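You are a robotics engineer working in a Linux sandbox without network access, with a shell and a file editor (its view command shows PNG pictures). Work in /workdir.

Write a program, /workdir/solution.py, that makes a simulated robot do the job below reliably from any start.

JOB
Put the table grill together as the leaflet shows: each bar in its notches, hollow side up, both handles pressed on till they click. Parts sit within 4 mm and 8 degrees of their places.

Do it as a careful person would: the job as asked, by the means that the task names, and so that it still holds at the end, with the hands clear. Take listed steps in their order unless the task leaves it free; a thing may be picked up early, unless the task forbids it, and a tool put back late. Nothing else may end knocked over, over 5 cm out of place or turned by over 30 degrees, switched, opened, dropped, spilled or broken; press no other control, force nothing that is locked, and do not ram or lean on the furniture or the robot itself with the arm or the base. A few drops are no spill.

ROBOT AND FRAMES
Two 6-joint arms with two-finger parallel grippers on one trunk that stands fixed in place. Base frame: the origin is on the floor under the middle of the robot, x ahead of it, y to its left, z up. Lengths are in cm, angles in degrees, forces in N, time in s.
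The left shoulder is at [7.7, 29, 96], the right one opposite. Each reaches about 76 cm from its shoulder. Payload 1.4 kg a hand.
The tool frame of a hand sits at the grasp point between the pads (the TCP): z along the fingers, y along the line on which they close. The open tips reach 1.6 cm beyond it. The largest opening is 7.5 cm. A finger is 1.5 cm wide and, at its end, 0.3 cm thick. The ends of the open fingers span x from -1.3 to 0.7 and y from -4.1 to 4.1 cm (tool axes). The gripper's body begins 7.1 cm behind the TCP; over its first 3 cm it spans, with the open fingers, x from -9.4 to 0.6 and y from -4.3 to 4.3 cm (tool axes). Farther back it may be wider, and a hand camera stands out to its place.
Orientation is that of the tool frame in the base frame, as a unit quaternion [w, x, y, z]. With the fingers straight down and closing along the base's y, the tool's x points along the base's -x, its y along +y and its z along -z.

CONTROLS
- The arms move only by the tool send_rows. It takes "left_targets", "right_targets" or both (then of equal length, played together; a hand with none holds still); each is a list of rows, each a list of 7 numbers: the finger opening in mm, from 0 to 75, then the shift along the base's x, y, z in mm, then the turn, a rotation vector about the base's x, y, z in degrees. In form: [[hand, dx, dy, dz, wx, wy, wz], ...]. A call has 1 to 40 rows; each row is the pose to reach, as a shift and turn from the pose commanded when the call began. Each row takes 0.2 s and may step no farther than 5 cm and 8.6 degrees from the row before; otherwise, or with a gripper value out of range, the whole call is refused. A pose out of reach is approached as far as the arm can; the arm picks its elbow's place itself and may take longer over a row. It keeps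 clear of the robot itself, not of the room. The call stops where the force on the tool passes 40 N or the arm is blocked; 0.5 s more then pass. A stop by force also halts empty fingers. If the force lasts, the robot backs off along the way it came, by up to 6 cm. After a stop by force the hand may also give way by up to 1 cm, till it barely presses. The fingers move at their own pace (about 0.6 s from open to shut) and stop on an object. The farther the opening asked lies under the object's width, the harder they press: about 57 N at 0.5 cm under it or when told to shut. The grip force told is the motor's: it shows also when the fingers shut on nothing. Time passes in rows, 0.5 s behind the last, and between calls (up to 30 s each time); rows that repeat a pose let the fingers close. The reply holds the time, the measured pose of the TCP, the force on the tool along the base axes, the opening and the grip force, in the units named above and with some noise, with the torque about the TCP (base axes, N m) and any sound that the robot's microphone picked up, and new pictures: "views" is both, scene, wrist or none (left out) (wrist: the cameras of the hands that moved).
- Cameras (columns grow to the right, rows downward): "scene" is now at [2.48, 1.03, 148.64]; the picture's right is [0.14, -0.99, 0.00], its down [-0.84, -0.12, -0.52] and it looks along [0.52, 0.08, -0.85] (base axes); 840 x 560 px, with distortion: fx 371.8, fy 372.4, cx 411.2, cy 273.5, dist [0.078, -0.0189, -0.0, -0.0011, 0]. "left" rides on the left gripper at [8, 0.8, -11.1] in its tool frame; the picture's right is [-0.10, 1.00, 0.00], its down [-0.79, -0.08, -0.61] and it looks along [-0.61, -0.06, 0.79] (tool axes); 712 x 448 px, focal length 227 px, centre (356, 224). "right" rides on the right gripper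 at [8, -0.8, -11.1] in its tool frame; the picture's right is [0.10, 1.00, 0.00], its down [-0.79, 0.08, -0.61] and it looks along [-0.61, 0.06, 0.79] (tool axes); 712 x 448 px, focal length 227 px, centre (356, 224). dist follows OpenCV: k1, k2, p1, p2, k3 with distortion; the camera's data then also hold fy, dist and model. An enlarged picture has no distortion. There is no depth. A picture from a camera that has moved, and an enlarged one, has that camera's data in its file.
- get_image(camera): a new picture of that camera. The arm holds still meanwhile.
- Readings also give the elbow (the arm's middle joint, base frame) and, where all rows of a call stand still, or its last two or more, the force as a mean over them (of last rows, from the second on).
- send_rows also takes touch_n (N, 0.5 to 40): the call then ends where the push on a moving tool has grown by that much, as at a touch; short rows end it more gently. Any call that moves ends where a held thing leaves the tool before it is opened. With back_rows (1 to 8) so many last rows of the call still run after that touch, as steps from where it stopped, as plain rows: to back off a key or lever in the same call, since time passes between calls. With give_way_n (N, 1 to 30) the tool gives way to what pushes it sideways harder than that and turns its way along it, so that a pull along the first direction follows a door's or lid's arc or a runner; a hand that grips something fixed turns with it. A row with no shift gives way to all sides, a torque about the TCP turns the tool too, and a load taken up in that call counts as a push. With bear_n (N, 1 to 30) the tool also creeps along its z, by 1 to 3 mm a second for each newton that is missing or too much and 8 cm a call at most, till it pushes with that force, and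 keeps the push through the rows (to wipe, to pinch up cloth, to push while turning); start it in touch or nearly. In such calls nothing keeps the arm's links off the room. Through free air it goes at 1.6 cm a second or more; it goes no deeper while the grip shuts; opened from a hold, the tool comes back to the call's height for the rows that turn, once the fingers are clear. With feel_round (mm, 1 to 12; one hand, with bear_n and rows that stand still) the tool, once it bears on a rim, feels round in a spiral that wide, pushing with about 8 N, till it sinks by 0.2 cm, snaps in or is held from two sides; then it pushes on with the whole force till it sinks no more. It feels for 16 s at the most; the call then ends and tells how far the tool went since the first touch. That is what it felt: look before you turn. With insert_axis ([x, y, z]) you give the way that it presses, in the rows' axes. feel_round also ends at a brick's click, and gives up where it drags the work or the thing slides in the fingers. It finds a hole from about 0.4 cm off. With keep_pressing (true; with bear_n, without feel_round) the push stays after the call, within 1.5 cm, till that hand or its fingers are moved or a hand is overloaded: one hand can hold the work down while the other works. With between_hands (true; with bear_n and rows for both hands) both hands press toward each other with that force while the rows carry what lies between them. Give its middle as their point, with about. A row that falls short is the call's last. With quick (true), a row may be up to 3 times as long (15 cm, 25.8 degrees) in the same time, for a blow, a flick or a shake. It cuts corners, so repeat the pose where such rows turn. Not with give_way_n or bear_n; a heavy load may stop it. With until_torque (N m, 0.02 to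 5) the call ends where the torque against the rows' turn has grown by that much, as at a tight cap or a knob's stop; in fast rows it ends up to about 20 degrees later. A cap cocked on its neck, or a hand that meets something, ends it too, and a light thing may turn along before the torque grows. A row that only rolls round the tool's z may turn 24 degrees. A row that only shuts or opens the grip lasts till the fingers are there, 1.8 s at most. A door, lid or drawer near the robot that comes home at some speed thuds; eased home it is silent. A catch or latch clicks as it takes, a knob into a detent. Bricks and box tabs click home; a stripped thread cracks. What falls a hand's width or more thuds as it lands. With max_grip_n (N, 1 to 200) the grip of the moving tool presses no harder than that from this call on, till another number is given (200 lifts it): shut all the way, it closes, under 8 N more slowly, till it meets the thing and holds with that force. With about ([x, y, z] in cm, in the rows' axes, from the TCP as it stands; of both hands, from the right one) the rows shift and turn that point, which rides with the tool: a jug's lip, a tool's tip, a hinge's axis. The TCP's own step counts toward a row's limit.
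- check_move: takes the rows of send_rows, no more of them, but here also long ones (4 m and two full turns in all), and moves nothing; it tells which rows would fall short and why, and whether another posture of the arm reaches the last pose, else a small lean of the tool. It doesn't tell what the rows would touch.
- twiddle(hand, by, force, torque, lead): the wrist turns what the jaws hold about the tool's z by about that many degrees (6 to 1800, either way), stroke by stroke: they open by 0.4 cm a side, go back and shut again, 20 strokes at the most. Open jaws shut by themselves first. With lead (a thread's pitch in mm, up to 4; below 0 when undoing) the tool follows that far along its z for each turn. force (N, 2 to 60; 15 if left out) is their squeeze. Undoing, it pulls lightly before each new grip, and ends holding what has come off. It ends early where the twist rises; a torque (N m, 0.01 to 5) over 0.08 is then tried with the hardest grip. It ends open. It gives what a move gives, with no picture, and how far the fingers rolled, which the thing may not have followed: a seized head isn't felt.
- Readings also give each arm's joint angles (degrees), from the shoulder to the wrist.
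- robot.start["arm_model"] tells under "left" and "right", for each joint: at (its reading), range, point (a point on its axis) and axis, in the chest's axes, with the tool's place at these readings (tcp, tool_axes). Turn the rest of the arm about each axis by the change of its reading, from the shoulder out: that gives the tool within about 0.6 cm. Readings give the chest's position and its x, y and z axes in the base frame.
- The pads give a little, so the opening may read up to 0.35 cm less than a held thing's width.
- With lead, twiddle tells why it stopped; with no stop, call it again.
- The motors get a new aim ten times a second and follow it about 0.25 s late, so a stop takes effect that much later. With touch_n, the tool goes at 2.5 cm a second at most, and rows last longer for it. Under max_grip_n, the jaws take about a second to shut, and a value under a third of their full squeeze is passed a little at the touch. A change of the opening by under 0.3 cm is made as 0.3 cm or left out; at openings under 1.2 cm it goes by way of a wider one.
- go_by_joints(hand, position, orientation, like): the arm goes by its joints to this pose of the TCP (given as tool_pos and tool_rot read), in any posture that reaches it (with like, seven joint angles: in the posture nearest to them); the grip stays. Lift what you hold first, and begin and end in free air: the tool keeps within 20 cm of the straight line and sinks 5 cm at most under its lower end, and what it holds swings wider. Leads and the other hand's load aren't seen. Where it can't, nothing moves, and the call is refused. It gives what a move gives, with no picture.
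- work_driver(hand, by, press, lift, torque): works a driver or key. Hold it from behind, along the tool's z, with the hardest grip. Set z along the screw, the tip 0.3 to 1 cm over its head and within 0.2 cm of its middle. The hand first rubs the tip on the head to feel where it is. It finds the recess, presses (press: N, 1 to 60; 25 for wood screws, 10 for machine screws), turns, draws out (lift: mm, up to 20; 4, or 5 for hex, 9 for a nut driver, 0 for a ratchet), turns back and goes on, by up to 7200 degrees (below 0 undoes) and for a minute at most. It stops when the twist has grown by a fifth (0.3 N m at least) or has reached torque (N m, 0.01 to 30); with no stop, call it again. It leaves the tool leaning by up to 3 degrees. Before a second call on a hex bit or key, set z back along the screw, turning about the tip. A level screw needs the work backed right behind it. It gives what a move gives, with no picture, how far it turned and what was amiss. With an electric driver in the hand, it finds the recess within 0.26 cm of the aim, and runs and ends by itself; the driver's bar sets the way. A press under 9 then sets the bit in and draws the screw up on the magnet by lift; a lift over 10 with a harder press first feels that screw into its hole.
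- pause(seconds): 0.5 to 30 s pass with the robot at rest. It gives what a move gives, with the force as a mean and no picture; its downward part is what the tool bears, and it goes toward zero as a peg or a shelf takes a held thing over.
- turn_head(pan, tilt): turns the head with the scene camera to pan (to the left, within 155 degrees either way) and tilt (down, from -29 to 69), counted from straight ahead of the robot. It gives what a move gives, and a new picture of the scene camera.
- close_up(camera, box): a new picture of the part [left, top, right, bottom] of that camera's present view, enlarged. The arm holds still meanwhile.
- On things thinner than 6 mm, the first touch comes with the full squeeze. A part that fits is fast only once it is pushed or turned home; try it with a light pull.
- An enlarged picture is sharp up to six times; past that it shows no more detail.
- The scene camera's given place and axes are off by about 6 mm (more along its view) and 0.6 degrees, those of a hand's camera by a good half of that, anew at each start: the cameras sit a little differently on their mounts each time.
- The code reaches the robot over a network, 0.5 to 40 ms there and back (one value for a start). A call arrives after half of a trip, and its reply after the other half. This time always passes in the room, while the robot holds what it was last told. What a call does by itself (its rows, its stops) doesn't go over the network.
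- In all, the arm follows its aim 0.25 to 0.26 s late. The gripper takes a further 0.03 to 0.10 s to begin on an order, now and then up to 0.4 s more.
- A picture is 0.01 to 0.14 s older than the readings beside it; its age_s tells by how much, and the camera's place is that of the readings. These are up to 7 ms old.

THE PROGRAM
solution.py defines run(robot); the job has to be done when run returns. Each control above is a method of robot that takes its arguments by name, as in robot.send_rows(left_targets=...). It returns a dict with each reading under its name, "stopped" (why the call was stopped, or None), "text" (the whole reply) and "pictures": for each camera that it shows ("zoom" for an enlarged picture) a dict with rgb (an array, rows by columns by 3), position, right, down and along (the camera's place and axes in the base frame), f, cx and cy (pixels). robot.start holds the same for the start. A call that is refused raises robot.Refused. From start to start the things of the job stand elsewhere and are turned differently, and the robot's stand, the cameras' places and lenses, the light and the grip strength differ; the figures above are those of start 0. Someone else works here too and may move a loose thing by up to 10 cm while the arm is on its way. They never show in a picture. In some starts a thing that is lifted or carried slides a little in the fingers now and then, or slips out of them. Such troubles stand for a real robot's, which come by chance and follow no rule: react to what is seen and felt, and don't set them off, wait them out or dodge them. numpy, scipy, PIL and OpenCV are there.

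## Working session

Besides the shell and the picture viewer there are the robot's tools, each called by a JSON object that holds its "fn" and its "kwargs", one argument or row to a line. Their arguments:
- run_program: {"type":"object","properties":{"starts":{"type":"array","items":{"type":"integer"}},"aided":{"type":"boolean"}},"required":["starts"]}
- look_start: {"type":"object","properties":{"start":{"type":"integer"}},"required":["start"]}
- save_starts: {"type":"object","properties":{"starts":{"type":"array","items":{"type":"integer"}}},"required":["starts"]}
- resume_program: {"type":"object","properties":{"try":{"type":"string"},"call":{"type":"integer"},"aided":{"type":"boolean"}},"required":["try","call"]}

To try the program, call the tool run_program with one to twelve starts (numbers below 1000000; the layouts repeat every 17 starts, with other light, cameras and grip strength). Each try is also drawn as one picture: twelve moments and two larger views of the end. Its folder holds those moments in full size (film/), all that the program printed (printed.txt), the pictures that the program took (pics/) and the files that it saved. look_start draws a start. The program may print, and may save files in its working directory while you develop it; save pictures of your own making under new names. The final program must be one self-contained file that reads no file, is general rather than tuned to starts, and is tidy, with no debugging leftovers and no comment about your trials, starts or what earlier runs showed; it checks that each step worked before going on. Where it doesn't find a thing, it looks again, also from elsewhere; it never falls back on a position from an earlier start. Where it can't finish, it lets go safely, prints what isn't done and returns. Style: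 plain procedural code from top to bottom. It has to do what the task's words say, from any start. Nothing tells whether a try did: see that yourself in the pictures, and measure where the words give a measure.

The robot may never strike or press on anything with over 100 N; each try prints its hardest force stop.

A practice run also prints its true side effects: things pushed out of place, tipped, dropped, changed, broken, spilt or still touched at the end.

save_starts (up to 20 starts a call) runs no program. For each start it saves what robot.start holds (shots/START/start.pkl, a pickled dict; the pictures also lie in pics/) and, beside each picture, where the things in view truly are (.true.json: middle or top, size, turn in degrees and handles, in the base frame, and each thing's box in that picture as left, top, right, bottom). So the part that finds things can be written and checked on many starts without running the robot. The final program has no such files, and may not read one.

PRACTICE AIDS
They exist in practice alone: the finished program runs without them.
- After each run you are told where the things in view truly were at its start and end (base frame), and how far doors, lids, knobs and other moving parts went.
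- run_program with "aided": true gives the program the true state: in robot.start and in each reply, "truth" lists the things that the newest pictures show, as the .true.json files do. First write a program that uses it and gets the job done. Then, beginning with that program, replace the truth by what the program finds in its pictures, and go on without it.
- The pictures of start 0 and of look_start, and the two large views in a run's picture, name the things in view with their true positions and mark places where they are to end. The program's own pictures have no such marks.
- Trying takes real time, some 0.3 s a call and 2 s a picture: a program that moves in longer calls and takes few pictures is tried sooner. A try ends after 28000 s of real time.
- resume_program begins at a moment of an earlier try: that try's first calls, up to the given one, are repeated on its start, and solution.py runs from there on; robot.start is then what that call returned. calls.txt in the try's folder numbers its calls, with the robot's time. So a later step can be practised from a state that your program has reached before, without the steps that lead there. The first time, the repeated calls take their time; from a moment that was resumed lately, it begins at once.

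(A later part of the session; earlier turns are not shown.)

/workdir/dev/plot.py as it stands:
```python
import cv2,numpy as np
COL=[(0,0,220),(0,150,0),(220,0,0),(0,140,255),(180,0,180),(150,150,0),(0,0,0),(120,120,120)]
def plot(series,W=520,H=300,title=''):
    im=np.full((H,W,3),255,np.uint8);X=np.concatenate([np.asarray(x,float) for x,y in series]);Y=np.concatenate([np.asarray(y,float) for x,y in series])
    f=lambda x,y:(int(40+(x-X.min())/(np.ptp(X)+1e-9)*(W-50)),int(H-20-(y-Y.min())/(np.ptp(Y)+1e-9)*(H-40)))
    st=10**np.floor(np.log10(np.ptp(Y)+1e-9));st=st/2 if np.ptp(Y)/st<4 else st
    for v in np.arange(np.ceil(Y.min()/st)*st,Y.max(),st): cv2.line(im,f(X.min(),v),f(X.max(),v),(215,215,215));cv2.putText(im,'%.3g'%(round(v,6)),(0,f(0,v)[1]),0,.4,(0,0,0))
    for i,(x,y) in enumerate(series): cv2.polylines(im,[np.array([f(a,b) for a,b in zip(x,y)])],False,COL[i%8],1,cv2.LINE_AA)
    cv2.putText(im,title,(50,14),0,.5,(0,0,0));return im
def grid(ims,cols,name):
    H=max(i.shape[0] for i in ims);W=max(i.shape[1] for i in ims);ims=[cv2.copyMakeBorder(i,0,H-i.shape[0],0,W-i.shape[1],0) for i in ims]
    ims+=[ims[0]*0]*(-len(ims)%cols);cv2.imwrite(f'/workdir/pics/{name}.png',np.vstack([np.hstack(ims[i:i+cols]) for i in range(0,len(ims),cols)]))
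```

```bash
cd /workdir; cat src/p6.py; cat dev/tail.py
```

```text
# ---------------------------------------------------------------- taking and placing

IN_HAND = (.4, .4, .4, 3, 3, 3)


def raised(place, height):
    return moved(place, (0, 0, height))


def resting_things(world):
    return [thing for thing in world['things'] if not any(thing is arm['load'] for arm in world['arms'])]


def cruising(world, arm, place):
    """The tool pose, raised until the hand and its load pass over everything."""
    points = np.vstack(hand_shape(7.5)['solids'])
    if arm['load']:
        points = np.vstack([points, apply(arm['hold'], SHAPES[arm['load']['kind']]['points'])])
    top = max(apply(place, shape['points'])[:, 2].max() for shape, place in bodies_of(resting_things(world)))
    return raised(place, max(top + 3 - apply(place, points)[:, 2].min(), 0))


def approach(robot, world, arm, goal):
    """Up, across and down to the goal."""
    travel(robot, arm, cruising(world, arm, true_pose(arm)), cruising(world, arm, goal), goal)


def park(robot, world, arm):
    if not arm['parked']:
        travel(robot, arm, cruising(world, arm, true_pose(arm)), true_pose(arm, PARKED))
        go_to_park(robot, arm)


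def match(view, shape, place, screens):
    """The share of a shape's edges that the picture shows right at this place."""
    return fit(view, [(shape, place)], place, np.zeros(6), screens, rough=False)[1]


def is_there(view, kind, place, screens):
    """Whether the picture shows the part at this place; a long one has to end where it should."""
    if kind in ('bar', 'gutter') and len(visible_edges(view, [(ends_of(kind), place)], screens)) >= 20:
        if match(view, ends_of(kind), place, screens) < .35:
            return False
    return match(view, SHAPES[kind], place, screens) > .5


def look_at_part(robot, world, arm, thing):
    """Finds a resting part again with the hand camera."""
    view, screens = hand_view(robot, arm)
    screens = locate(arm, view, screens, world['things'])
    screens += bodies_of([other for other in world['things'] if other is not thing])
    place = fit_part(view, thing['kind'], thing['pose'], ON_TABLE, screens)[0]
    if not is_there(view, thing['kind'], place, screens):
        raise Trouble('the %s is no longer where it was' % thing['kind'])
    thing['pose'] = place


def look_at_load(robot, arm, landmarks, margin=.05):
    """Finds the hand among the landmarks, and whether the part has slid in it."""
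    kind, shape = arm['load']['kind'], SHAPES[arm['load']['kind']]
    view, screens = hand_view(robot, arm)
    *hand, (_, expected) = locate(arm, view, screens + [(shape, carried(arm))], landmarks)
    screens = hand + bodies_of(landmarks)
    seen, whole = (len(visible_edges(view, [(shape, expected)], these)) for these in (screens, hand))
    if seen > .7 * whole:
        place, score = fit_part(view, kind, expected, IN_HAND, screens)
        if score > max(.5, match(view, shape, expected, screens) + margin):
            arm['hold'] = arm['hold'] @ inv(expected) @ place


def come_near(robot, world, arm, thing, goal, opening):
    """Brings the empty hand over the goal, a little back so that its camera sees the part well."""
    if 'mount' not in arm:
        calibrate(robot, world, arm)
    arm['opening'] = opening
    approach(robot, world, arm, moved(goal, np.r_[2 * goal[:2, 0] / norm(goal[:2, 0]), 5]))
    look_at_part(robot, world, arm, thing)


def pick(robot, world, thing, leg):
    arm, option = leg['arm'], leg['grasp']
    thing['pose'] = leg['take'] @ inv(option['pose'])
    come_near(robot, world, arm, thing, leg['take'], option['opening'])
    settle(robot, arm, raised(thing['pose'] @ option['pose'], 2.2), 6, 2)
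    look_at_part(robot, world, arm, thing)
    goal = thing['pose'] @ option['pose']
    settle(robot, arm, raised(goal, 2.2), 3.5)
    settle(robot, arm, goal, 4, 3)
    set_fingers(robot, arm, 0)
    if abs(arm['gap'] - option['width']) > .5:
        set_fingers(robot, arm, option['opening'])
        raise Trouble('the fingers missed the %s' % thing['kind'])
    arm.update(load=thing, grasp=option, hold=inv(true_pose(arm)) @ thing['pose'], clicked=False)
    arm['hold'][1, 3] = inv(option['pose'])[1, 3]
    settle(robot, arm, raised(carried(arm), 2.5), 10, 2)
    look_at_load(robot, arm, resting_things(world), 0)


def pull_nearer(robot, world, thing, way):
    """Sets the shut fingertips on a flat part and draws it towards the robot."""
    arm, path = way['arm'], way['path']
    come_near(robot, world, arm, thing, path[0], 0)
    settle(robot, arm, raised(path[0], 1 if thing['kind'] == 'grate' else 2.4), 5, 3)
    glide(robot, arm, joints_for(arm, path[0])[0], free=False)
    pull = (path[-1] - path[0])[:3, 3] * (1, 1, 0)
    joints = joints_for(arm, path)[0]
    joints = [joints[0]] * 3 + [row for pair in zip(joints, joints[1:]) for row in np.linspace(*pair, 4)[1:]]
    forces = [4 * np.clip((index - 2) / 3, 0, 1) * pull / norm(pull) - (0, 0, min(index + 2, 4)) for index in range(len(joints))]
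    send(robot, arm, [command_for(arm, row) + give(arm, row, force) for row, force in zip(joints, forces)])
    send(robot, arm, [command_for(arm, arm['joints'])] * 2)
    settle(robot, arm, raised(true_pose(arm), 3), rounds=1)


def release(robot, arm, rise):
    opening = arm['grasp']['release']
    let_go(arm)
    set_fingers(robot, arm, opening)
    settle(robot, arm, raised(true_pose(arm), rise), rounds=1)


def lay_down(robot, world, arm, goal):
    """Lays the held part on the table or on the grill's rim."""
    approach(robot, world, arm, raised(goal, 2.5) @ inv(arm['hold']))
    settle(robot, arm, raised(goal, .7), 6, 3)
    sink(robot, arm, goal[2, 3] - .3)
    push_down(robot, arm, 1)
    thing = arm['load']
    release(robot, arm, 2.5)
    thing['pose'] = goal


def line_up(robot, arm, gate, height):
    """Corrects the load until it stands ready to sink through the gate; tells whether it had to move."""
    for count in range(7):
        if settle(robot, arm, on_arc(arm, gate, height), 1.8, 1):
            break
    return count > 0


def lower(robot, arm, goal, landmarks):
    """Lets the load down through its gates; tells whether it got to the bottom."""
    kind = arm['load']['kind']
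    for index, (height, narrow) in enumerate(GATES[kind]):
        line_up(robot, arm, raised(goal, narrow), height - narrow)
        if index == 0:
            look_at_load(robot, arm, landmarks)
            line_up(robot, arm, raised(goal, narrow), height - narrow)
        level = goal[2, 3] + (narrow - .7 if index + 1 < len(GATES[kind]) else -.2)
        sink(robot, arm, level)
        if carried(arm)[2, 3] > goal[2, 3] + narrow + .8:
            return False
    push_down(robot, arm, 1.5)
    return carried(arm)[2, 3] - goal[2, 3] < {'handle': 1.2, 'grate': .8}.get(kind, .5)


def press_home(robot, arm):
    """Pushes the held part down, harder each time, until it clicks."""
    for force in (17, 23, 29, 34):
        try:
            push_down(robot, arm, force)
        except Trouble as trouble:
            print(trouble)
        if arm['clicked'] or not arm['load']:
            return


def sits_well(robot, arm, thing, goal, landmarks):
    """Whether the hand camera shows the part level and in the middle of its slot; notes where it is."""
    kind = thing['kind']
    view, screens = hand_view(robot, arm)
    screens = locate(arm, view, screens + [(SHAPES[kind], goal)], landmarks)[:-1] + bodies_of(landmarks)
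    level, score = fit_part(view, kind, goal, (.2, .2, .04, .3, .3, 2), screens)
    anyhow, best = fit_part(view, kind, goal, (.5, .5, .5, 4, 4, 4), screens)
    good = score > max(.45, best - .08) and norm(level[:2, 3] - goal[:2, 3]) < .37
    thing['pose'] = level if good else anyhow
    return good


def put_in(robot, world, arm, goal):
    """Seats the held part at the goal and lets go; tells whether it then sits as it should."""
    thing, landmarks = arm['load'], assembly(world)
    kind = thing['kind']
    approach(robot, world, arm, moved(goal, landmarks[0]['pose'][:3, :3] @ WAITS[kind]) @ inv(arm['hold']))
    look_at_load(robot, arm, landmarks)
    if kind in ('cup', 'gutter', 'pan'):
        settle(robot, arm, raised(goal, WAITS[kind][2]), 8, 2)
    if not any(lower(robot, arm, goal, landmarks) for _ in range(3)):
        raise Trouble('the %s does not go down into its place' % kind)
    if kind == 'handle':
        press_home(robot, arm)
    if arm['load']:
        release(robot, arm, WAITS[kind][2] + 1)
    if kind == 'handle':
        thing['pose'] = goal
        return arm['clicked']
    return sits_well(robot, arm, thing, goal, landmarks)


# ---------------------------------------------------------------- the job

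def survey(robot, world, pan):
    """Finds everything anew, with both arms out of the way."""
    for arm in world['arms']:
        park(robot, world, arm)
    view, grill = head_view(robot, world, pan)
    layers = colour_layers(view)
    shift = grill @ inv(world['things'][0]['pose'])
    things = [thing for thing in world['things'] if thing['kind'] == 'grill' or thing['pose'][2, 3] > TABLE + 2.5]
    for thing in things:
        thing['pose'] = shift @ thing['pose']
    for thing in things[1:]:
        screens = bodies_of([other for other in things if other is not thing])
        place, score = fit_part(view, thing['kind'], thing['pose'], (.5, .5, .1, 1, 1, 4), screens)
        if thing['slot'] is None:
            thing['pose'] = place
            things = [other for other in things if other is not thing or score > .5]
    find_on_table(view, layers, things)
    world.update(things=things, table=layers['table'], obstacles=obstacle_points(view, layers, things))


def face_handle(robot, world, thing):
    """Tells the dome of a lying handle from its bore, in a strongly enlarged picture."""
    view = make_view(enlarged(robot, world['head'], thing['pose'][:3, 3] + box((-6, 6), (-8, 8), (0,))))
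    fits = [fit_part(view, 'handle', moved(thing['pose'], (0, 0, 0, 0, 0, turn)), (1.2, 1.2, .5, .5, .5, 5))
            for turn in (0, 180)]
    if fits[1][1] > fits[0][1]:
        thing['pose'] = moved(thing['pose'], (0, 0, 0, 0, 0, 180))


def move(robot, world, thing, leg, slot):
    """Takes a part to a stopover or into the slot; if that fails, it goes back where it lay."""
    arm, goal = leg['arm'], leg['leave'] @ inv(leg['grasp']['pose'])
    try:
        pick(robot, world, thing, leg)
        if leg['stopover']:
            lay_down(robot, world, arm, goal)
        elif put_in(robot, world, arm, goal):
            thing['slot'] = slot
        else:
            raise Trouble('the %s does not sit as it should' % thing['kind'])
    finally:
        if arm['load']:
            lay_down(robot, world, arm, thing['pose'])


def advance(robot, world, slot):
    """Makes the next move that brings a part nearer to this slot."""
    kind, goal = SLOTS[slot][0], world['things'][0]['pose'] @ SLOTS[slot][1]
    loose = sorted((thing for thing in world['things'] if thing['kind'] == kind and lies_loose(thing)),
                   key=lambda thing: (thing['pose'][2, 3] < TABLE + 2.5, thing['pose'][1, 3]))
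    if not loose:
        raise Trouble('no %s is to be seen' % kind)
    legs = []
    for thing in loose:
        if kind == 'handle' and thing['pose'][2, 3] < TABLE + 2:
            face_handle(robot, world, thing)
        legs.append((plan_move(world, thing, goal), thing))
        if legs[-1][0]['cost'] < 12:
            break
    leg, thing = min(legs, key=lambda item: item[0]['cost'])
    way = plan_access(world, thing) if leg['cost'] >= 12 else None
    if way and way['blockers']:
        room = np.vstack([apply(place, shape['points']) for shape, place in way['room']])
        legs = [(plan_move(world, other, None, room), other) for other in way['blockers']]
        leg, thing = min(legs + [(leg, thing)], key=lambda item: item[0]['cost'])
    if way and way['path'] and thing['kind'] == kind:
        pull_nearer(robot, world, thing, way)
    elif np.isfinite(leg['cost']):
        move(robot, world, thing, leg, slot)
    else:
        raise Trouble('there is no way to take the %s' % kind)


def open_slots(world):
    filled = [thing['slot'] for thing in world['things']]
    return [slot for slot in STEPS if slot not in filled]


def run(robot):
    world = {'arms': [new_arm('left', 1), new_arm('right', -1)], 'things': [new_thing('grill', flat(58, 0, TABLE))]}
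    for arm in world['arms']:
        go_to_park(robot, arm)
    tries, failures = np.zeros(len(SLOTS)), 0
    while True:
        try:
            survey(robot, world, (0, 10, -10)[failures % 3])
            if not open_slots(world) or tries.max() >= 10:
                break
            tries[open_slots(world)[0]] += 1
            advance(robot, world, open_slots(world)[0])
            failures = 0
        except (Trouble, robot.Refused) as trouble:
            print(trouble)
            failures += 1
            if failures > 6:
                break
    for slot in open_slots(world):
        print('not done: the %s of step %d is not in its place' % (SLOTS[slot][0], slot + 1))
# ---- practice only
import time as _t, pickle as _pk
_L=open('log.txt','w');_S={'n':0,'view':None,'t0':_t.time(),'t':0,'truth':None}
np.set_printoptions(precision=2,suppress=True,linewidth=200)
def LOG(*a): print('%4d %4d'%(_t.time()-_S['t0'],_S['t']),*a,file=_L,flush=True)
def _name(shape): return next((k for k,v in SHAPES.items() if v is shape),'x')
def _flush():
    v=_S['view']
    if v is not None and v.get('_items'):
        sc=2 if v['size'][0]<900 else 1
        im=np.clip(np.exp(v['image'])-20,0,255);im=(255*(im/255)**.65).astype(np.uint8)[:,:,::-1];im=cv2.resize(im,None,fx=sc,fy=sc,interpolation=cv2.INTER_CUBIC)
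        for px,col in v['_items']:
            for u,w in px: cv2.circle(im,(int(round(((u+.5)*sc-.5)*8)),int(round(((w+.5)*sc-.5)*8))),7,col,-1,cv2.LINE_AA,3)
        cv2.imwrite('v%03d.jpg'%v['_n'],im,[cv2.IMWRITE_JPEG_QUALITY,88])
_mv=make_view
def make_view(p):
    v=_mv(p);v['_p']=dict(p,rgb=np.uint8(p['rgb']));v['_f']=[];v['_n']=_S['n'];v['_items']=[];_S['view']=v;return v
_fit=fit
def fit(view,bodies,frame,spread,screens=(),rough=True,outline_only=False):
    f,s=_fit(view,bodies,frame,spread,screens,rough,outline_only)
    if not _S.get('quiet') and not np.any(spread): LOG('  v%03d match'%view['_n'],_name(bodies[0][0]),'%.2f'%s)
    elif not _S.get('quiet'):
        _S['view']=view;view['_f'].append(dict(cam=view['pose'],bodies=[(_name(a),b) for a,b in bodies],frame=frame,spread=spread,screens=[(_name(a),b) for a,b in screens],out=f,score=s,gap=_S.get('gap')));_pk.dump((view['_p'],view['_f'],_S['truth']),open('f%03d.pkl'%view['_n'],'wb'))
        ch=f@inv(frame);e=visible_edges(view,[(a,ch@b) for a,b in bodies],screens,outline_only)
        LOG('  v%03d fit'%view['_n'],_name(bodies[0][0]),len(bodies),'%.2f'%s,len(e),step_between(frame,f))
        if s>.3: view['_items'].append((project(view,e[:,:3]),(0,0,255) if _name(bodies[0][0])=='grill' else (0,255,0)));_S['view']=view;_flush()
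    return f,s
_fot=find_on_table
def find_on_table(view,layers,things):
    _S['quiet']=1;n=len(things);_fot(view,layers,things);_S['quiet']=0
    view['_items']+=[(project(view,visible_edges(view,bodies_of([t]))[:,:3]),(255,255,0)) for t in things[n:]];_S['view']=view;_flush()
    LOG('table',' '.join('%s(%.0f,%.0f,%.0f)'%(t['kind'][:3],*t['pose'][:2,3],yaw_of(t['pose'])) for t in things[:1]+things[n:]),'MISSING' if missing(things) else '',*missing(things))
def _desc(T):
    y,l,p=Rotation.from_matrix(T[:3,:3]).as_euler('ZXY',degrees=True);return '(%.1f %.1f %.1f y%d t%d l%d)'%(*T[:3,3],round(y),round(180-p%360),round(l))
_pm=plan_move
def plan_move(world,thing,goal,*a):
    L=_pm(world,thing,goal,*a)
    LOG('PLAN',thing['kind'],'%.1f'%L['cost'],*((L['arm']['name'],_desc(L['take']),_desc(L['leave']),'stopover'*int(L['stopover'])) if np.isfinite(L['cost']) else ()));return L
_gl=glide
def glide(robot,arm,joints,*a,**k):
    goal=carried(arm,joints);b=step_between(carried(arm),goal);q=arm['joints'];_gl(robot,arm,joints,*a,**k);LOG('    glide',b[:3],'left',step_between(carried(arm),goal)[:3],'want',joints-q,'short',joints-arm['joints'])
_tr=travel
def travel(robot,arm,*w,**k):
    _tr(robot,arm,*w,**k);LOG('   travel',_desc(w[-1]),step_between(true_pose(arm),w[-1]),'q',arm['joints'].round())
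_sf=set_fingers
def set_fingers(robot,arm,o):
    _sf(robot,arm,o);LOG('  fingers',o,arm['gap'],_S['last'][arm['name']+'_grasp_force'])
_lo=locate
def locate(arm,*a):
    p=true_pose(arm);_S['gap']=arm['gap'];r=_lo(arm,*a);_D.append(dict(t='loc',arm=arm['name'],q=arm['joints'],pose=true_pose(arm),n=_S['n'],k=len(a[2])));LOG('   locate',step_between(p,true_pose(arm)),'err',arm['error']);return r
_D=[]
_dr=drive
def drive(robot,arm,path,free=True):
    q,c,x=arm['joints'],arm['command'],arm['extra'].copy();_dr(robot,arm,path,free)
    _D.append(dict(t='drv',arm=arm['name'],q0=q,c0=c,path=np.array(path),x=x,hold=arm['hold'],m=arm['motors'],q=arm['joints'],free=free,load=arm['load'] and arm['load']['kind'],n=_S['n'],F=_S['last'][arm['name']+'_ft_force']))
def _cmp(k,P,grill):
    T=_S['truth']
    if T and any(t['name']=='table grill' for t in T):
        g=[t for t in T if t['name']=='table grill'][0];G=flat(*g['centre'][:2],TABLE,g['yaw']+90)@flat(2.45,0,0)
        c=apply(inv(grill)@P,np.array([0,0,{'pan':1.0,'grate':1.2,'cup':1.78,'gutter':.85,'bar':1.03,'handle':0}[k]]))
        u=min([(norm(apply(inv(G),np.array(t['centre']))-c),i) for i,t in enumerate(T) if t['name'].split()[-1]==k],default=None)
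        if u: t=T[u[1]];return 'est %s est-true %s yaw %.0f/%.0f tilt %.0f/%.0f'%(c,c-apply(inv(G),np.array(t['centre'])),(yaw_of(inv(grill)@P)+45)%90-45,(t['yaw']-g['yaw']+45)%90-45,np.degrees(np.arccos(min(1,P[2,2]))),t['tilt'])
    return 'est %s tilt %.0f'%((inv(grill)@P)[:3,3],np.degrees(np.arccos(min(1,P[2,2]))))
_ll=look_at_load
def look_at_load(robot,arm,lm,*a):
    h=arm['hold'];_ll(robot,arm,lm,*a);LOG('  LOAD',_S['n'],_cmp(arm['load']['kind'],carried(arm),lm[0]['pose']),'slid %.1f %.0f'%(norm(step_between(h,arm['hold'])[:3]),norm(step_between(h,arm['hold'])[3:])))
_sw=sits_well
def sits_well(robot,arm,thing,goal,lm):
    r=_sw(robot,arm,thing,goal,lm);LOG('  SITS',r,_S['n'],thing['kind'],_cmp(thing['kind'],thing['pose'],lm[0]['pose']),'%.2f %.2f'%tuple(f['score'] for f in _S['view']['_f'][-2:]));return r
_pd=push_down
def push_down(robot,arm,f):
    a=carried(arm)[:3,3];_pd(robot,arm,f);LOG('  PUSH',f,a,carried(arm)[:3,3]-a,'clicked'*arm['clicked'])
_pa=plan_access
def plan_access(w,t):
    y=_pa(w,t);LOG('ACCESS',*(('%.1f'%y['cost'],[_desc(x) for x in y['path'][::max(1,len(y['path'])-1)]],[(b['kind'],b['pose'][:2,3]) for b in y['blockers']]) if y else ()));return y
_fh=face_handle
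def face_handle(robot,w,t):
    a=t['pose'];_fh(robot,w,t);LOG('  FACE',t['pose'][:2,3],'dome %.0f'%np.degrees(np.arctan2(t['pose'][1,2],t['pose'][0,2])),'flipped'*(a is not t['pose']),'%.2f %.2f'%tuple(f['score'] for f in _S['view']['_f'][-2:]))
_lg=let_go
def let_go(arm):
    t=_lg(arm);LOG('  LETGO',t['kind'],t['pose'][:3,3]);return t
_print=print
def print(*a,**k):
    _print(*a,**k)
    if 'file' not in k: LOG('PRINT',*a)
class _R:
    def __init__(s,r): s.r=r;s.start=r.start;s.Refused=r.Refused
    def __getattr__(s,n):
        f=getattr(s.r,n)
        def g(*a,**k):
            r=f(*a,**k);_S['n']+=1;_S['t']=r.get('t',_S['t']);_S['last']=r
            if 'truth' in r and n=='get_image': _S['truth']=r['truth']
            x=[l for l in r['text'].split('\n') if any(w in l for w in('sound','click','thud','heard'))]
            if x or r.get('stopped'): LOG('  ##',_S['n'],r.get('stopped'),*x)
            if _S.get('verbose') and n=='send_rows':
                h='left' if 'left_targets' in k else 'right';LOG('    ',_S['n'],r[h+'_tool_pos'],r[h+'_ft_force'],r[h+'_joint angles'],r[h+'_opening'])
            return r
        return g
_adv=advance
def advance(robot,world,slot):
    LOG('=== slot',slot,SLOTS[slot][0],'call',_S['n']);_pk.dump(world|{'head':{k:v for k,v in world['head'].items() if k in('pose','f','centre','size')}},open('w%03d.pkl'%_S['n'],'wb'));return _adv(robot,world,slot)
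_run=run
def run(robot):
    try: _run(_R(robot))
    finally: _pk.dump(_D,open('D.pkl','wb'))
    LOG('END')
```

View /workdir/start0/pics/000_scene.png

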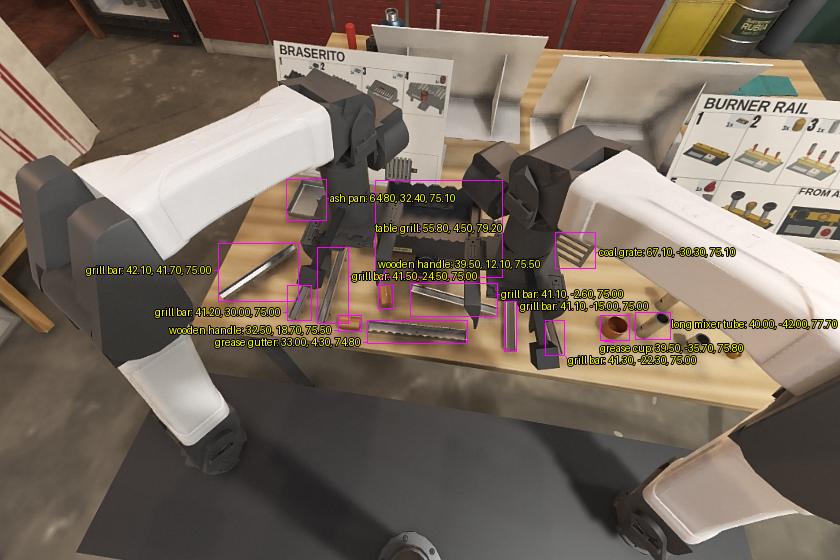

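```bash
cd /workdir; ls; ls runs | tail -30; ls runs/014_start9 | grep -v -E '^(v|f|w)[0-9]' ; cat dev/lg.sh; cat dev/v.py; nproc; free -g
```

```text
__pycache__
dev
mk.sh
pics
runs
shots
solution.py
src
src_old1
start0
006_start6
006_start7
006_start8
007_start10
007_start11
007_start12
007_start13
007_start14
007_start15
007_start16
007_start9
008_start0
008_start1
008_start3
009_start0
009_start1
010_start0
010_start1
010_start11
010_start9
011_start0
011_start1
011_start11
011_start9
012_start9
013_start9
014_start1
014_start2
014_start6
014_start9
D.pkl
calls.txt
film
film.png
log.txt
pics
printed.txt
solution.py
#!/bin/bash
# lg.sh run_start slotregex [pattern]
d=$(ls -d /workdir/runs/*${1%_*}_start${1#*_}); awk -v s="=== slot ($2) " '/=== slot/{on=($0~s)} on' $d/log.txt | cut -c11- | grep -E "${3:-===|PLAN|LOAD|PRINT|##|fingers|SITS|PUSH|ACCESS|FACE|LETGO}" | sed -E 's/ +/ /g; s/\[ /[/g' | cut -c1-150
import sys,cv2,glob
from plot import grid
# usage: v.py run_start cols scale [x0,y0,x1,y1] n n n
d=glob.glob('/workdir/runs/*%s_start%s'%tuple(sys.argv[1].split('_')))[0];cols=int(sys.argv[2]);sc=float(sys.argv[3]);ims=[];crop=None
for a in sys.argv[4:]:
    if ',' in a: crop=list(map(int,a.split(',')));continue
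    f=d+'/v%03d.jpg'%int(a) if a.isdigit() else glob.glob(d+'/pics/%03d_*.png'%int(a[1:]))[0] if a[0]=='p' else sorted(glob.glob(d+'/film/*'))[int(a[1:])]
    im=cv2.imread(f)
    if a[0]=='p' and im.shape[1]<900: im=cv2.resize((255*(im/255)**.65).astype('uint8'),None,fx=2,fy=2,interpolation=cv2.INTER_CUBIC)
    if crop: im=im[crop[1]:crop[3],crop[0]:crop[2]]
    im=cv2.resize(im,None,fx=sc,fy=sc,interpolation=cv2.INTER_AREA if sc<1 else cv2.INTER_CUBIC);cv2.putText(im,a,(5,18),0,.6,(0,255,255),2);ims.append(im)
grid(ims,cols,'o1')
2
               total        used        free      shared  buff/cache   available
Mem:               3           0           3           0           0           3
Swap:              0           0           0
```

```bash
cd /workdir; ls dev; ls runs/014_start9/film; cat runs/014_start*/printed.txt
```

```text
a10.py
a4.py
a5.py
a6.py
a7.py
a8.py
a9.py
ba0.py
base0.py
e1.py
e2.py
e3.py
e4.py
f2.py
f3.py
f4.py
fit1.py
g1.py
g2.py
g3.py
kin.py
lg.sh
m1.py
m2.py
plot.py
pm.py
st.pkl
st0.pkl
t1.py
t2.py
t3.py
t4.py
t5.py
t6.py
t7.py
tail.py
truth.py
v.py
worlds.pkl
x_press.py
00_0s.png
01_50s.png
02_101s.png
03_166s.png
04_256s.png
05_375s.png
06_482s.png
07_563s.png
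08_680s.png
09_774s.png
10_888s.png
11_998s.png
the pan does not sit as it should
the fingers missed the bar
the fingers missed the bar
the handle slipped out of the fingers
the fingers missed the handle
the fingers missed the handle
the fingers missed the handle
the fingers missed the handle
the fingers missed the handle
the fingers missed the handle
not done: the handle of step 12 is not in its place
the right hand camera does not show what it should
the bar does not go down into its place
the bar does not go down into its place
the bar does not go down into its place
the pan is no longer where it was
the left arm stopped in row 20 (left hand): the arm was blocked; the commanded pose is now the measured one
the right arm stopped in row 7 (right hand): the force on the tool passed its limit at 40 N (the readings are from after the stop); the commanded pose is now the measured one
the handle does not go down into its place
the fingers missed the bar
the fingers missed the bar
the fingers missed the bar
the fingers missed the bar
the fingers missed the bar
```

```bash
cd /workdir; dev/lg.sh 014_2 '0|1|2|3|4' | head -120
```

```text
=== slot 0 pan call 5
PLAN pan 8.0 left (66.8 37.3 76.0 y14 t48 l0) (66.2 4.4 80.1 y-1 t48 l0) 
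 fingers 0 4.95 54.8
 LOAD 17 est [-0.11 33.06 3.54] est-true [0.22 0.12 -0.06] yaw 15/16 tilt 1/0 slid 0.0 0
 LOAD 20 est [0.01 -0.66 15.15] est-true [0.04 -0. 0.15] yaw -0/0 tilt 2/2 slid 0.0 0
 LOAD 26 est [0.34 0.53 7.74] est-true [0. -0.12 0.04] yaw 0/1 tilt 0/1 slid 0.0 0
 PUSH 1.5 [66.58 4.58 78.03] [-0. -0.01 -0. ] 
 LETGO pan [66.57 4.58 78.02]
 fingers 7 6.95 0.0
 SITS True 42 pan est [-0.25 -0.11 5.07] est-true [-0.11 -0.05 0.07] yaw -1/0 tilt 1/0 0.81 0.82
=== slot 1 grate call 48
PLAN grate inf
ACCESS 3.8 ['(72.1 -26.6 75.4 y3 t47 l0)', '(60.6 -27.2 75.5 y3 t26 l0)'] [('bar', array([54.27, -22.97]))]
PLAN bar 0.2 right (52.3 -23.4 76.5 y13 t30 l0) (39.0 -28.7 76.5 y60 t30 l0) stopover
 fingers 0 1.96 54.9
 LOAD 60 est [-11.88 -27.84 3.66] est-true [-0.21 -0.08 0.16] yaw 14/15 tilt 1/0 slid 0.2 1
 PUSH 1 [39.9 -26.89 74.2 ] [0. 0.01 0. ] 
 LETGO bar [39.91 -26.88 74.21]
 fingers 2.6 2.55 0.1
=== slot 1 grate call 74
PLAN grate inf
ACCESS 3.8 ['(72.1 -26.6 75.4 y3 t47 l0)', '(60.6 -27.2 75.6 y3 t26 l0)'] []
PRINT the right hand camera does not show what it should
=== slot 1 grate call 83
PLAN grate 5.4 right (72.0 -21.4 76.2 y24 t51 l0) (60.0 0.6 86.7 y-1 t51 l0) stopover
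 fingers 0 4.77 55.1
 LOAD 93 est [6.52 -25.7 3.95] est-true [-0.27 -0.36 -0.15] yaw 25/26 tilt 1/1 slid 0.0 0
 PUSH 1 [60.51 0.74 84.92] [-0.22 0.08 -0.22] 
 LETGO grate [60.29 0.82 84.7 ]
 fingers 7 6.97 0.1
=== slot 1 grate call 106
PLAN grate 1.7 left (60.0 0.8 86.8 y-1 t51 l0) (66.2 4.4 82.5 y-1 t51 l0) 
 fingers 0 4.77 54.6
 LOAD 116 est [-5.92 -4.03 14.13] est-true [-0.04 -0.07 0.13] yaw 0/1 tilt 0/0 slid 0.3 0
 LOAD 118 est [0.21 0.83 12.82] est-true [-0.03 0.08 0.12] yaw 1/1 tilt 1/1 slid 0.0 0
 LOAD 122 est [-0.14 -0.9 12.98] est-true [-0. -0.04 0.08] yaw -1/0 tilt 0/0 slid 0.0 0
 LOAD 139 est [0.19 0.25 12.85] est-true [-0.05 -0.09 0.25] yaw 0/1 tilt 5/4 slid 0.1 2
 PUSH 1.5 [66.83 4.3 80.85] [-0.16 -0.01 -0.3 ] 
 LETGO grate [66.68 4.29 80.55]
 fingers 7 6.97 0.1
 SITS True 149 grate est [0.24 0.06 7.68] est-true [-0.01 -0.09 0.18] yaw 1/1 tilt 0/0 0.78 0.78
=== slot 2 cup call 155
PLAN cup 0.8 left (46.0 -5.9 76.7 y-29 t34 l0) (56.0 4.6 79.7 y-1 t34 l0) 
 fingers 0 3.78 54.2
 LOAD 165 est [-20.17 -11.64 4.6 ] est-true [0.18 -0.12 -0. ] yaw -29/-18 tilt 2/1 slid 0.2 1
 LOAD 168 est [-11.86 0.73 6.49] est-true [0.2 -0. -0.11] yaw 1/12 tilt 3/2 slid 0.1 3
 LOAD 172 est [-10.22 -0.35 6.12] est-true [0.22 -0.11 -0.08] yaw -3/9 tilt 2/3 slid 0.0 0
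 PUSH 1.5 [56.33 4.57 77.12] [0.02 -0.01 0.01] 
 LETGO cup [56.34 4.56 77.13]
 fingers 5.6 5.59 0.1
 SITS True 178 cup est [-10.34 -0.1 4.8 ] est-true [0. 0.03 0. ] yaw -0/7 tilt 0/0 0.79 0.80
=== slot 3 gutter call 184
PLAN gutter 2.2 left (38.5 2.6 76.0 y-87 t35 l0) (56.2 7.2 83.1 y-91 t35 l0) 
 fingers 0 0.2 55.2
 LOAD 199 est [-26.65 -5.04 3.11] est-true [0.02 -0.02 -0.19] yaw 4/4 tilt 0/0 slid 0.2 1
 LOAD 201 est [-11.11 0.25 9.63] est-true [-0.05 -0.09 -0.17] yaw 1/1 tilt 1/2 slid 0.0 0
 LOAD 205 est [-9.11 0.04 9.71] est-true [0.04 -0.04 -0.09] yaw -0/0 tilt 1/1 slid 0.0 0
 PUSH 1.5 [57.08 4.67 81.3 ] [0. 0.07 0.03] 
 LETGO gutter [57.09 4.74 81.33]
 fingers 1.5 1.5 0.1
 SITS True 212 gutter est [-9.56 0.17 7.9 ] est-true [-0. -0.1 -0.1] yaw -0/0 tilt 0/0 0.81 0.81
=== slot 4 bar call 219
PLAN bar 7.8 right (44.0 -35.1 76.4 y-1 t44 l0) (61.4 -4.5 85.5 y-1 t44 l0) 
 fingers 0 1.94 55.1
 LOAD 229 est [-16.86 -39.57 3.38] est-true [-0.4 0.08 -0.02] yaw 1/1 tilt 0/0 slid 0.0 0
 LOAD 232 est [-0.04 -9.31 13.55] est-true [-0.25 -0.06 0.05] yaw 0/0 tilt 1/1 slid 0.0 0
 LOAD 235 est [0.16 -8.93 12. ] est-true [-0.14 -0.08 0. ] yaw -0/0 tilt 0/1 slid 0.0 0
 PUSH 1.5 [66.37 -4.61 83.21] [-0. 0. -0.] 
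 LETGO bar [66.37 -4.6 83.21]
 fingers 2.6 2.64 0.1
 SITS True 240 bar est [-0.01 -9. 10.16] est-true [-0.22 -0.05 0.06] yaw 0/0 tilt 0/0 0.61 0.65
```

```bash
cd /workdir; grep -n "PRINT" runs/014_start*/log.txt | cut -c1-160; grep -n -B22 "PRINT the fingers missed the bar" runs/014_start9/log.txt | cut -c1-210 | sed -E 's/ +/ /g; s/\[ /[/g' | head -75
```

```text
runs/014_start1/log.txt:62: 107   61 PRINT the pan does not sit as it should
runs/014_start1/log.txt:481: 862  481 PRINT the fingers missed the bar
runs/014_start1/log.txt:513: 905  514 PRINT the fingers missed the bar
runs/014_start1/log.txt:903:1441  865 PRINT the handle slipped out of the fingers
runs/014_start1/log.txt:936:1478  891 PRINT the fingers missed the handle
runs/014_start1/log.txt:969:1513  918 PRINT the fingers missed the handle
runs/014_start1/log.txt:1002:1545  944 PRINT the fingers missed the handle
runs/014_start1/log.txt:1035:1575  970 PRINT the fingers missed the handle
runs/014_start1/log.txt:1068:1605  996 PRINT the fingers missed the handle
runs/014_start1/log.txt:1103:1638 1024 PRINT the fingers missed the handle
runs/014_start1/log.txt:1104:1638 1024 PRINT not done: the handle of step 12 is not in its place
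runs/014_start2/log.txt:117: 243  140 PRINT the right hand camera does not show what it should
runs/014_start2/log.txt:479: 909  515 PRINT the bar does not go down into its place
runs/014_start2/log.txt:672:1169  693 PRINT the bar does not go down into its place
runs/014_start2/log.txt:872:1446  869 PRINT the bar does not go down into its place
runs/014_start6/log.txt:16:  32   19 PRINT the pan is no longer where it was
runs/014_start6/log.txt:52: 109   69 PRINT the left arm stopped in row 20 (left hand): the arm was blocked; the commanded pose is now the measured one
runs/014_start6/log.txt:211: 454  268 PRINT the right arm stopped in row 7 (right hand): the force on the tool passed its limit at 40 N (the readings are from a
runs/014_start6/log.txt:907:1536  933 PRINT the handle does not go down into its place
runs/014_start9/log.txt:408: 719  411 PRINT the fingers missed the bar
runs/014_start9/log.txt:440: 769  446 PRINT the fingers missed the bar
runs/014_start9/log.txt:472: 818  482 PRINT the fingers missed the bar
runs/014_start9/log.txt:504: 865  517 PRINT the fingers missed the bar
runs/014_start9/log.txt:536: 908  552 PRINT the fingers missed the bar
386- 683 387 v217 fit bar 1 0.80 515 [-0.05 0.03 0.06 0.84 -0.01 -0.1 ]
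387- 684 387 table gri(58,4,-0) han(40,12,23) bar(42,-16,173) han(42,19,7) bar(42,23,-0) bar(41,34,22) bar(40,27,-0) 
388- 685 387 === slot 6 bar call 217
389- 685 387 PLAN bar 0.9 left (40.2 -15.7 76.5 y-7 t38 l0) (56.1 2.1 85.5 y0 t38 l0) 
390- 696 399 travel (38.2 -15.4 81.5 y-7 t38 l0) [0.09 -0.04 0.17 0.02 -0.19 0.18] q [61. 53. 69. 32. 120. 46.]
391- 698 399 v220 fit grill 13 0.72 1860 [0.13 -0.1 0.68 -1.02 0.07 0.79]
392- 698 399 locate [-0.16 -0. -0.71 1.02 -0.07 -0.79] err [-0.15 1.35 -0.38 0.27 -0.29 -0.13 0.74 -0.76 -0.05]
393- 698 399 v220 fit bar 1 0.76 396 [0.03 -0.01 -0.04 -0.09 0. 0.02]
394- 698 399 v220 match x 0.71
395- 698 399 v220 match bar 0.77
396- 702 402 glide [2.27 -0.29 -1.97] left [0.01 0.06 -0.17] want [-2.11 4.43 -3.47 -2.57 -0.89 -0.96] short [-0.04 0.25 -0.14 0.14 0.02 0.14]
397- 703 402 v222 fit grill 13 0.75 1773 [-0.48 -0.15 -0.02 -0.07 0.03 -0.52]
398- 704 402 locate [0.51 0.28 0.03 0.07 -0.03 0.52] err [-0.4 1.32 -0.4 0.49 -0.12 0.11 1.05 -0.7 -0.05]
399- 704 402 v222 fit bar 1 0.75 507 [0.01 -0.02 -0.02 -0.2 0.07 -0.04]
400- 704 402 v222 match x 0.75
401- 704 402 v222 match bar 0.74
402- 706 404 glide [-0.48 -0.24 -0.29] left [0.05 0.07 -0.04] want [0.55 0.31 0. 0. 0. 0. ] short [-0.08 0.04 0. 0.03 0.01 0. ]
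403- 708 405 glide [0.04 0.08 -2.16] left [-0.28 0.44 -1.13] want [0. 2.61 0. -2.02 0.31 0.25] short [-0.07 1.11 0.01 0.38 -0.3 -0.05]
404- 711 407 glide [-0.27 0.44 -1.13] left [-0.2 0.55 -1.14] want [-0.22 1.07 0. 0.45 -0.8 0. ] short [-0.22 1.05 0.13 0.39 -0.39 0. ]
405- 714 409 glide [-0.2 0.55 -1.14] left [-0.2 0.55 -1.14] want [-0.22 1.1 0. 0.52 -0.39 0. ] short [-0.22 1.1 0. 0.52 -0.39 0. ]
406- 717 410 fingers 0 0.0 41.8
407- 719 411 fingers 3.1 3.1 0.1
408: 719 411 PRINT the fingers missed the bar
--
418- 738 422 v234 fit bar 1 0.78 475 [0. 0.03 0.02 0.72 -0.25 -0.13]
419- 739 422 table gri(58,4,-0) bar(42,-16,172) han(40,12,23) han(42,19,8) bar(41,35,22) bar(42,24,-0) bar(40,27,-0) 
420- 739 422 === slot 6 bar call 234
421- 739 422 PLAN bar 0.9 left (40.5 -15.5 76.5 y-8 t38 l0) (56.3 2.1 85.5 y0 t38 l0) 
422- 750 435 travel (38.5 -15.3 81.5 y-8 t38 l0) [0.2 -0.13 0.93 -0.99 -0.92 0.15] q [61. 53. 69. 33. 119. 46.]
423- 752 435 v237 fit grill 13 0.72 1901 [0.32 0.05 0.01 -0.02 -0.18 0.55]
424- 752 435 locate [-0.36 -0.17 -0.05 0.02 0.18 -0.55] err [-0.24 1.32 -0.39 0.42 -0.41 -0.23 0.87 -0.74 -0.07]
425- 752 435 v237 fit bar 1 0.78 420 [0.04 -0.01 -0.04 -0.05 -0.07 0.04]
426- 752 435 v237 match x 0.75
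427- 752 435 v237 match bar 0.77
428- 754 437 glide [2.58 -0.23 -1.87] left [-0.21 -0.13 0.39] want [-2.12 4.13 -2.71 -3.86 0. -1.71] short [0.25 -0.62 0.31 0.12 0. 0.03]
429- 755 437 v239 fit grill 13 0.73 1782 [-0.58 -0.16 -0.02 0.03 0.17 -0.7 ]
430- 755 437 locate [0.62 0.33 0.06 -0.03 -0.17 0.7 ] err [-0.55 1.31 -0.46 0.55 -0.12 0.11 1.19 -0.63 -0.07]
431- 755 437 v239 fit bar 1 0.72 509 [0. -0.02 -0.01 -0.23 0.06 -0.08]
432- 755 437 v239 match x 0.75
433- 756 437 v239 match bar 0.71
434- 758 439 glide [-0.82 -0.47 0.33] left [-0.04 0.02 -0.13] want [0.81 -0.51 0. 0.74 -0.54 0.1 ] short [0.1 0.16 0.01 -0.04 0.24 -0.01]
435- 760 441 glide [-0.04 0.02 -2.32] left [-0.27 0.46 -1.19] want [0. 2.76 0. -2.14 -0.08 0.07] short [0. 1.23 -0.04 0.35 0.02 -0.13]
436- 762 442 glide [-0.27 0.46 -1.19] left [-0.27 0.45 -1.14] want [0. 1.22 0. 0.3 0. -0.15] short [0. 1.09 0.15 0.2 0.01 0.05]
437- 765 444 glide [-0.27 0.45 -1.14] left [-0.27 0.45 -1.14] want [0. 1.16 0. 0.37 0. 0.05] short [0. 1.16 0. 0.37 0. 0.05]
438- 767 445 fingers 0 0.0 44.7
439- 769 446 fingers 3.1 3.1 0.0
440: 769 446 PRINT the fingers missed the bar
--
450- 787 457 v251 fit bar 1 0.76 517 [-0.03 0.05 0.05 1.17 -0.36 -0.13]
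451- 789 457 table gri(58,4,-0) bar(42,-16,173) han(39,12,23) han(42,19,8) bar(40,27,-0) bar(42,23,-0) bar(41,34,22) 
452- 789 457 === slot 6 bar call 251
453- 789 457 PLAN bar 0.9 left (40.2 -15.5 76.5 y-7 t38 l0) (55.9 2.0 85.5 y0 t38 l0) 
454- 800 470 travel (38.2 -15.2 81.5 y-7 t38 l0) [0.19 -0.37 1.11 -1.24 -0.64 -0.01] q [61. 52. 70. 32. 120. 47.]
455- 802 470 v254 fit grill 13 0.73 1837 [0.75 0.21 0.1 -0.16 -0.03 0.39]
456- 802 470 locate [-0.77 -0.28 -0.12 0.16 0.03 -0.39] err [-0.23 1.37 -0.44 0.58 -0.11 0.01 0.68 -0.78 -0.12]
457- 802 470 v254 fit bar 1 0.77 391 [0.06 -0. -0.06 -0.07 -0.07 0.11]
458- 802 470 v254 match x 0.72
459- 802 470 v254 match bar 0.77
460- 804 472 glide [3.01 -0.35 -1.64] left [0.11 -0.22 0.51] want [-2.74 4.32 -3.68 -3.56 -1.04 -2.32] short [-0.02 -0.44 -0.21 -0.02 -0.18 -0.3 ]
461- 806 472 v256 fit grill 13 0.74 1731 [-0.38 -0.03 -0.09 0.19 0.04 -0.4 ]
462- 806 472 locate [0.4 0.11 0.11 -0.19 -0.04 0.4 ] err [-0.41 1.28 -0.51 0.67 -0.07 0.26 0.92 -0.74 -0.12]
463- 806 472 v256 fit bar 1 0.75 449 [0. -0.02 -0.02 -0.21 0.1 -0.09]
464- 806 472 v256 match x 0.75
465- 807 472 v256 match bar 0.76
466- 808 474 glide [-0.28 -0.34 0.38] left [-0.02 0.11 -0.21] want [0.45 -0.41 0. 0. 0. -0.36] short [-0.04 0.19 0.04 0.04 0.02 -0.07]
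467- 811 476 glide [-0.02 0.11 -2.39] left [-0.33 0.46 -1.15] want [0. 2.85 0. -2.08 0.14 0. ] short [-0.02 1.12 0. 0.52 -0.25 0. ]
468- 813 477 glide [-0.33 0.46 -1.15] left [-0.33 0.46 -1.14] want [0. 1.14 0. 0.51 -0.18 0. ] short [-0.01 1.13 0. 0.52 -0.18 0. ]
469- 815 479 glide [-0.33 0.46 -1.14] left [-0.33 0.46 -1.14] want [0. 1.13 0. 0.51 -0.16 0. ] short [0. 1.13 0. 0.51 -0.16 0. ]
470- 816 480 fingers 0 0.0 44.3
471- 818 482 fingers 3.1 3.1 0.1
472: 818 482 PRINT the fingers missed the bar
--
482- 836 493 v268 fit bar 1 0.80 517 [-0.07 0.03 0.07 0.74 -0.24 -0.18]
483- 837 493 table gri(58,4,-0) bar(42,-16,173) han(40,12,23) han(42,19,7) bar(42,23,-0) bar(41,34,22) bar(40,27,-0) 
484- 837 493 === slot 6 bar call 268
```

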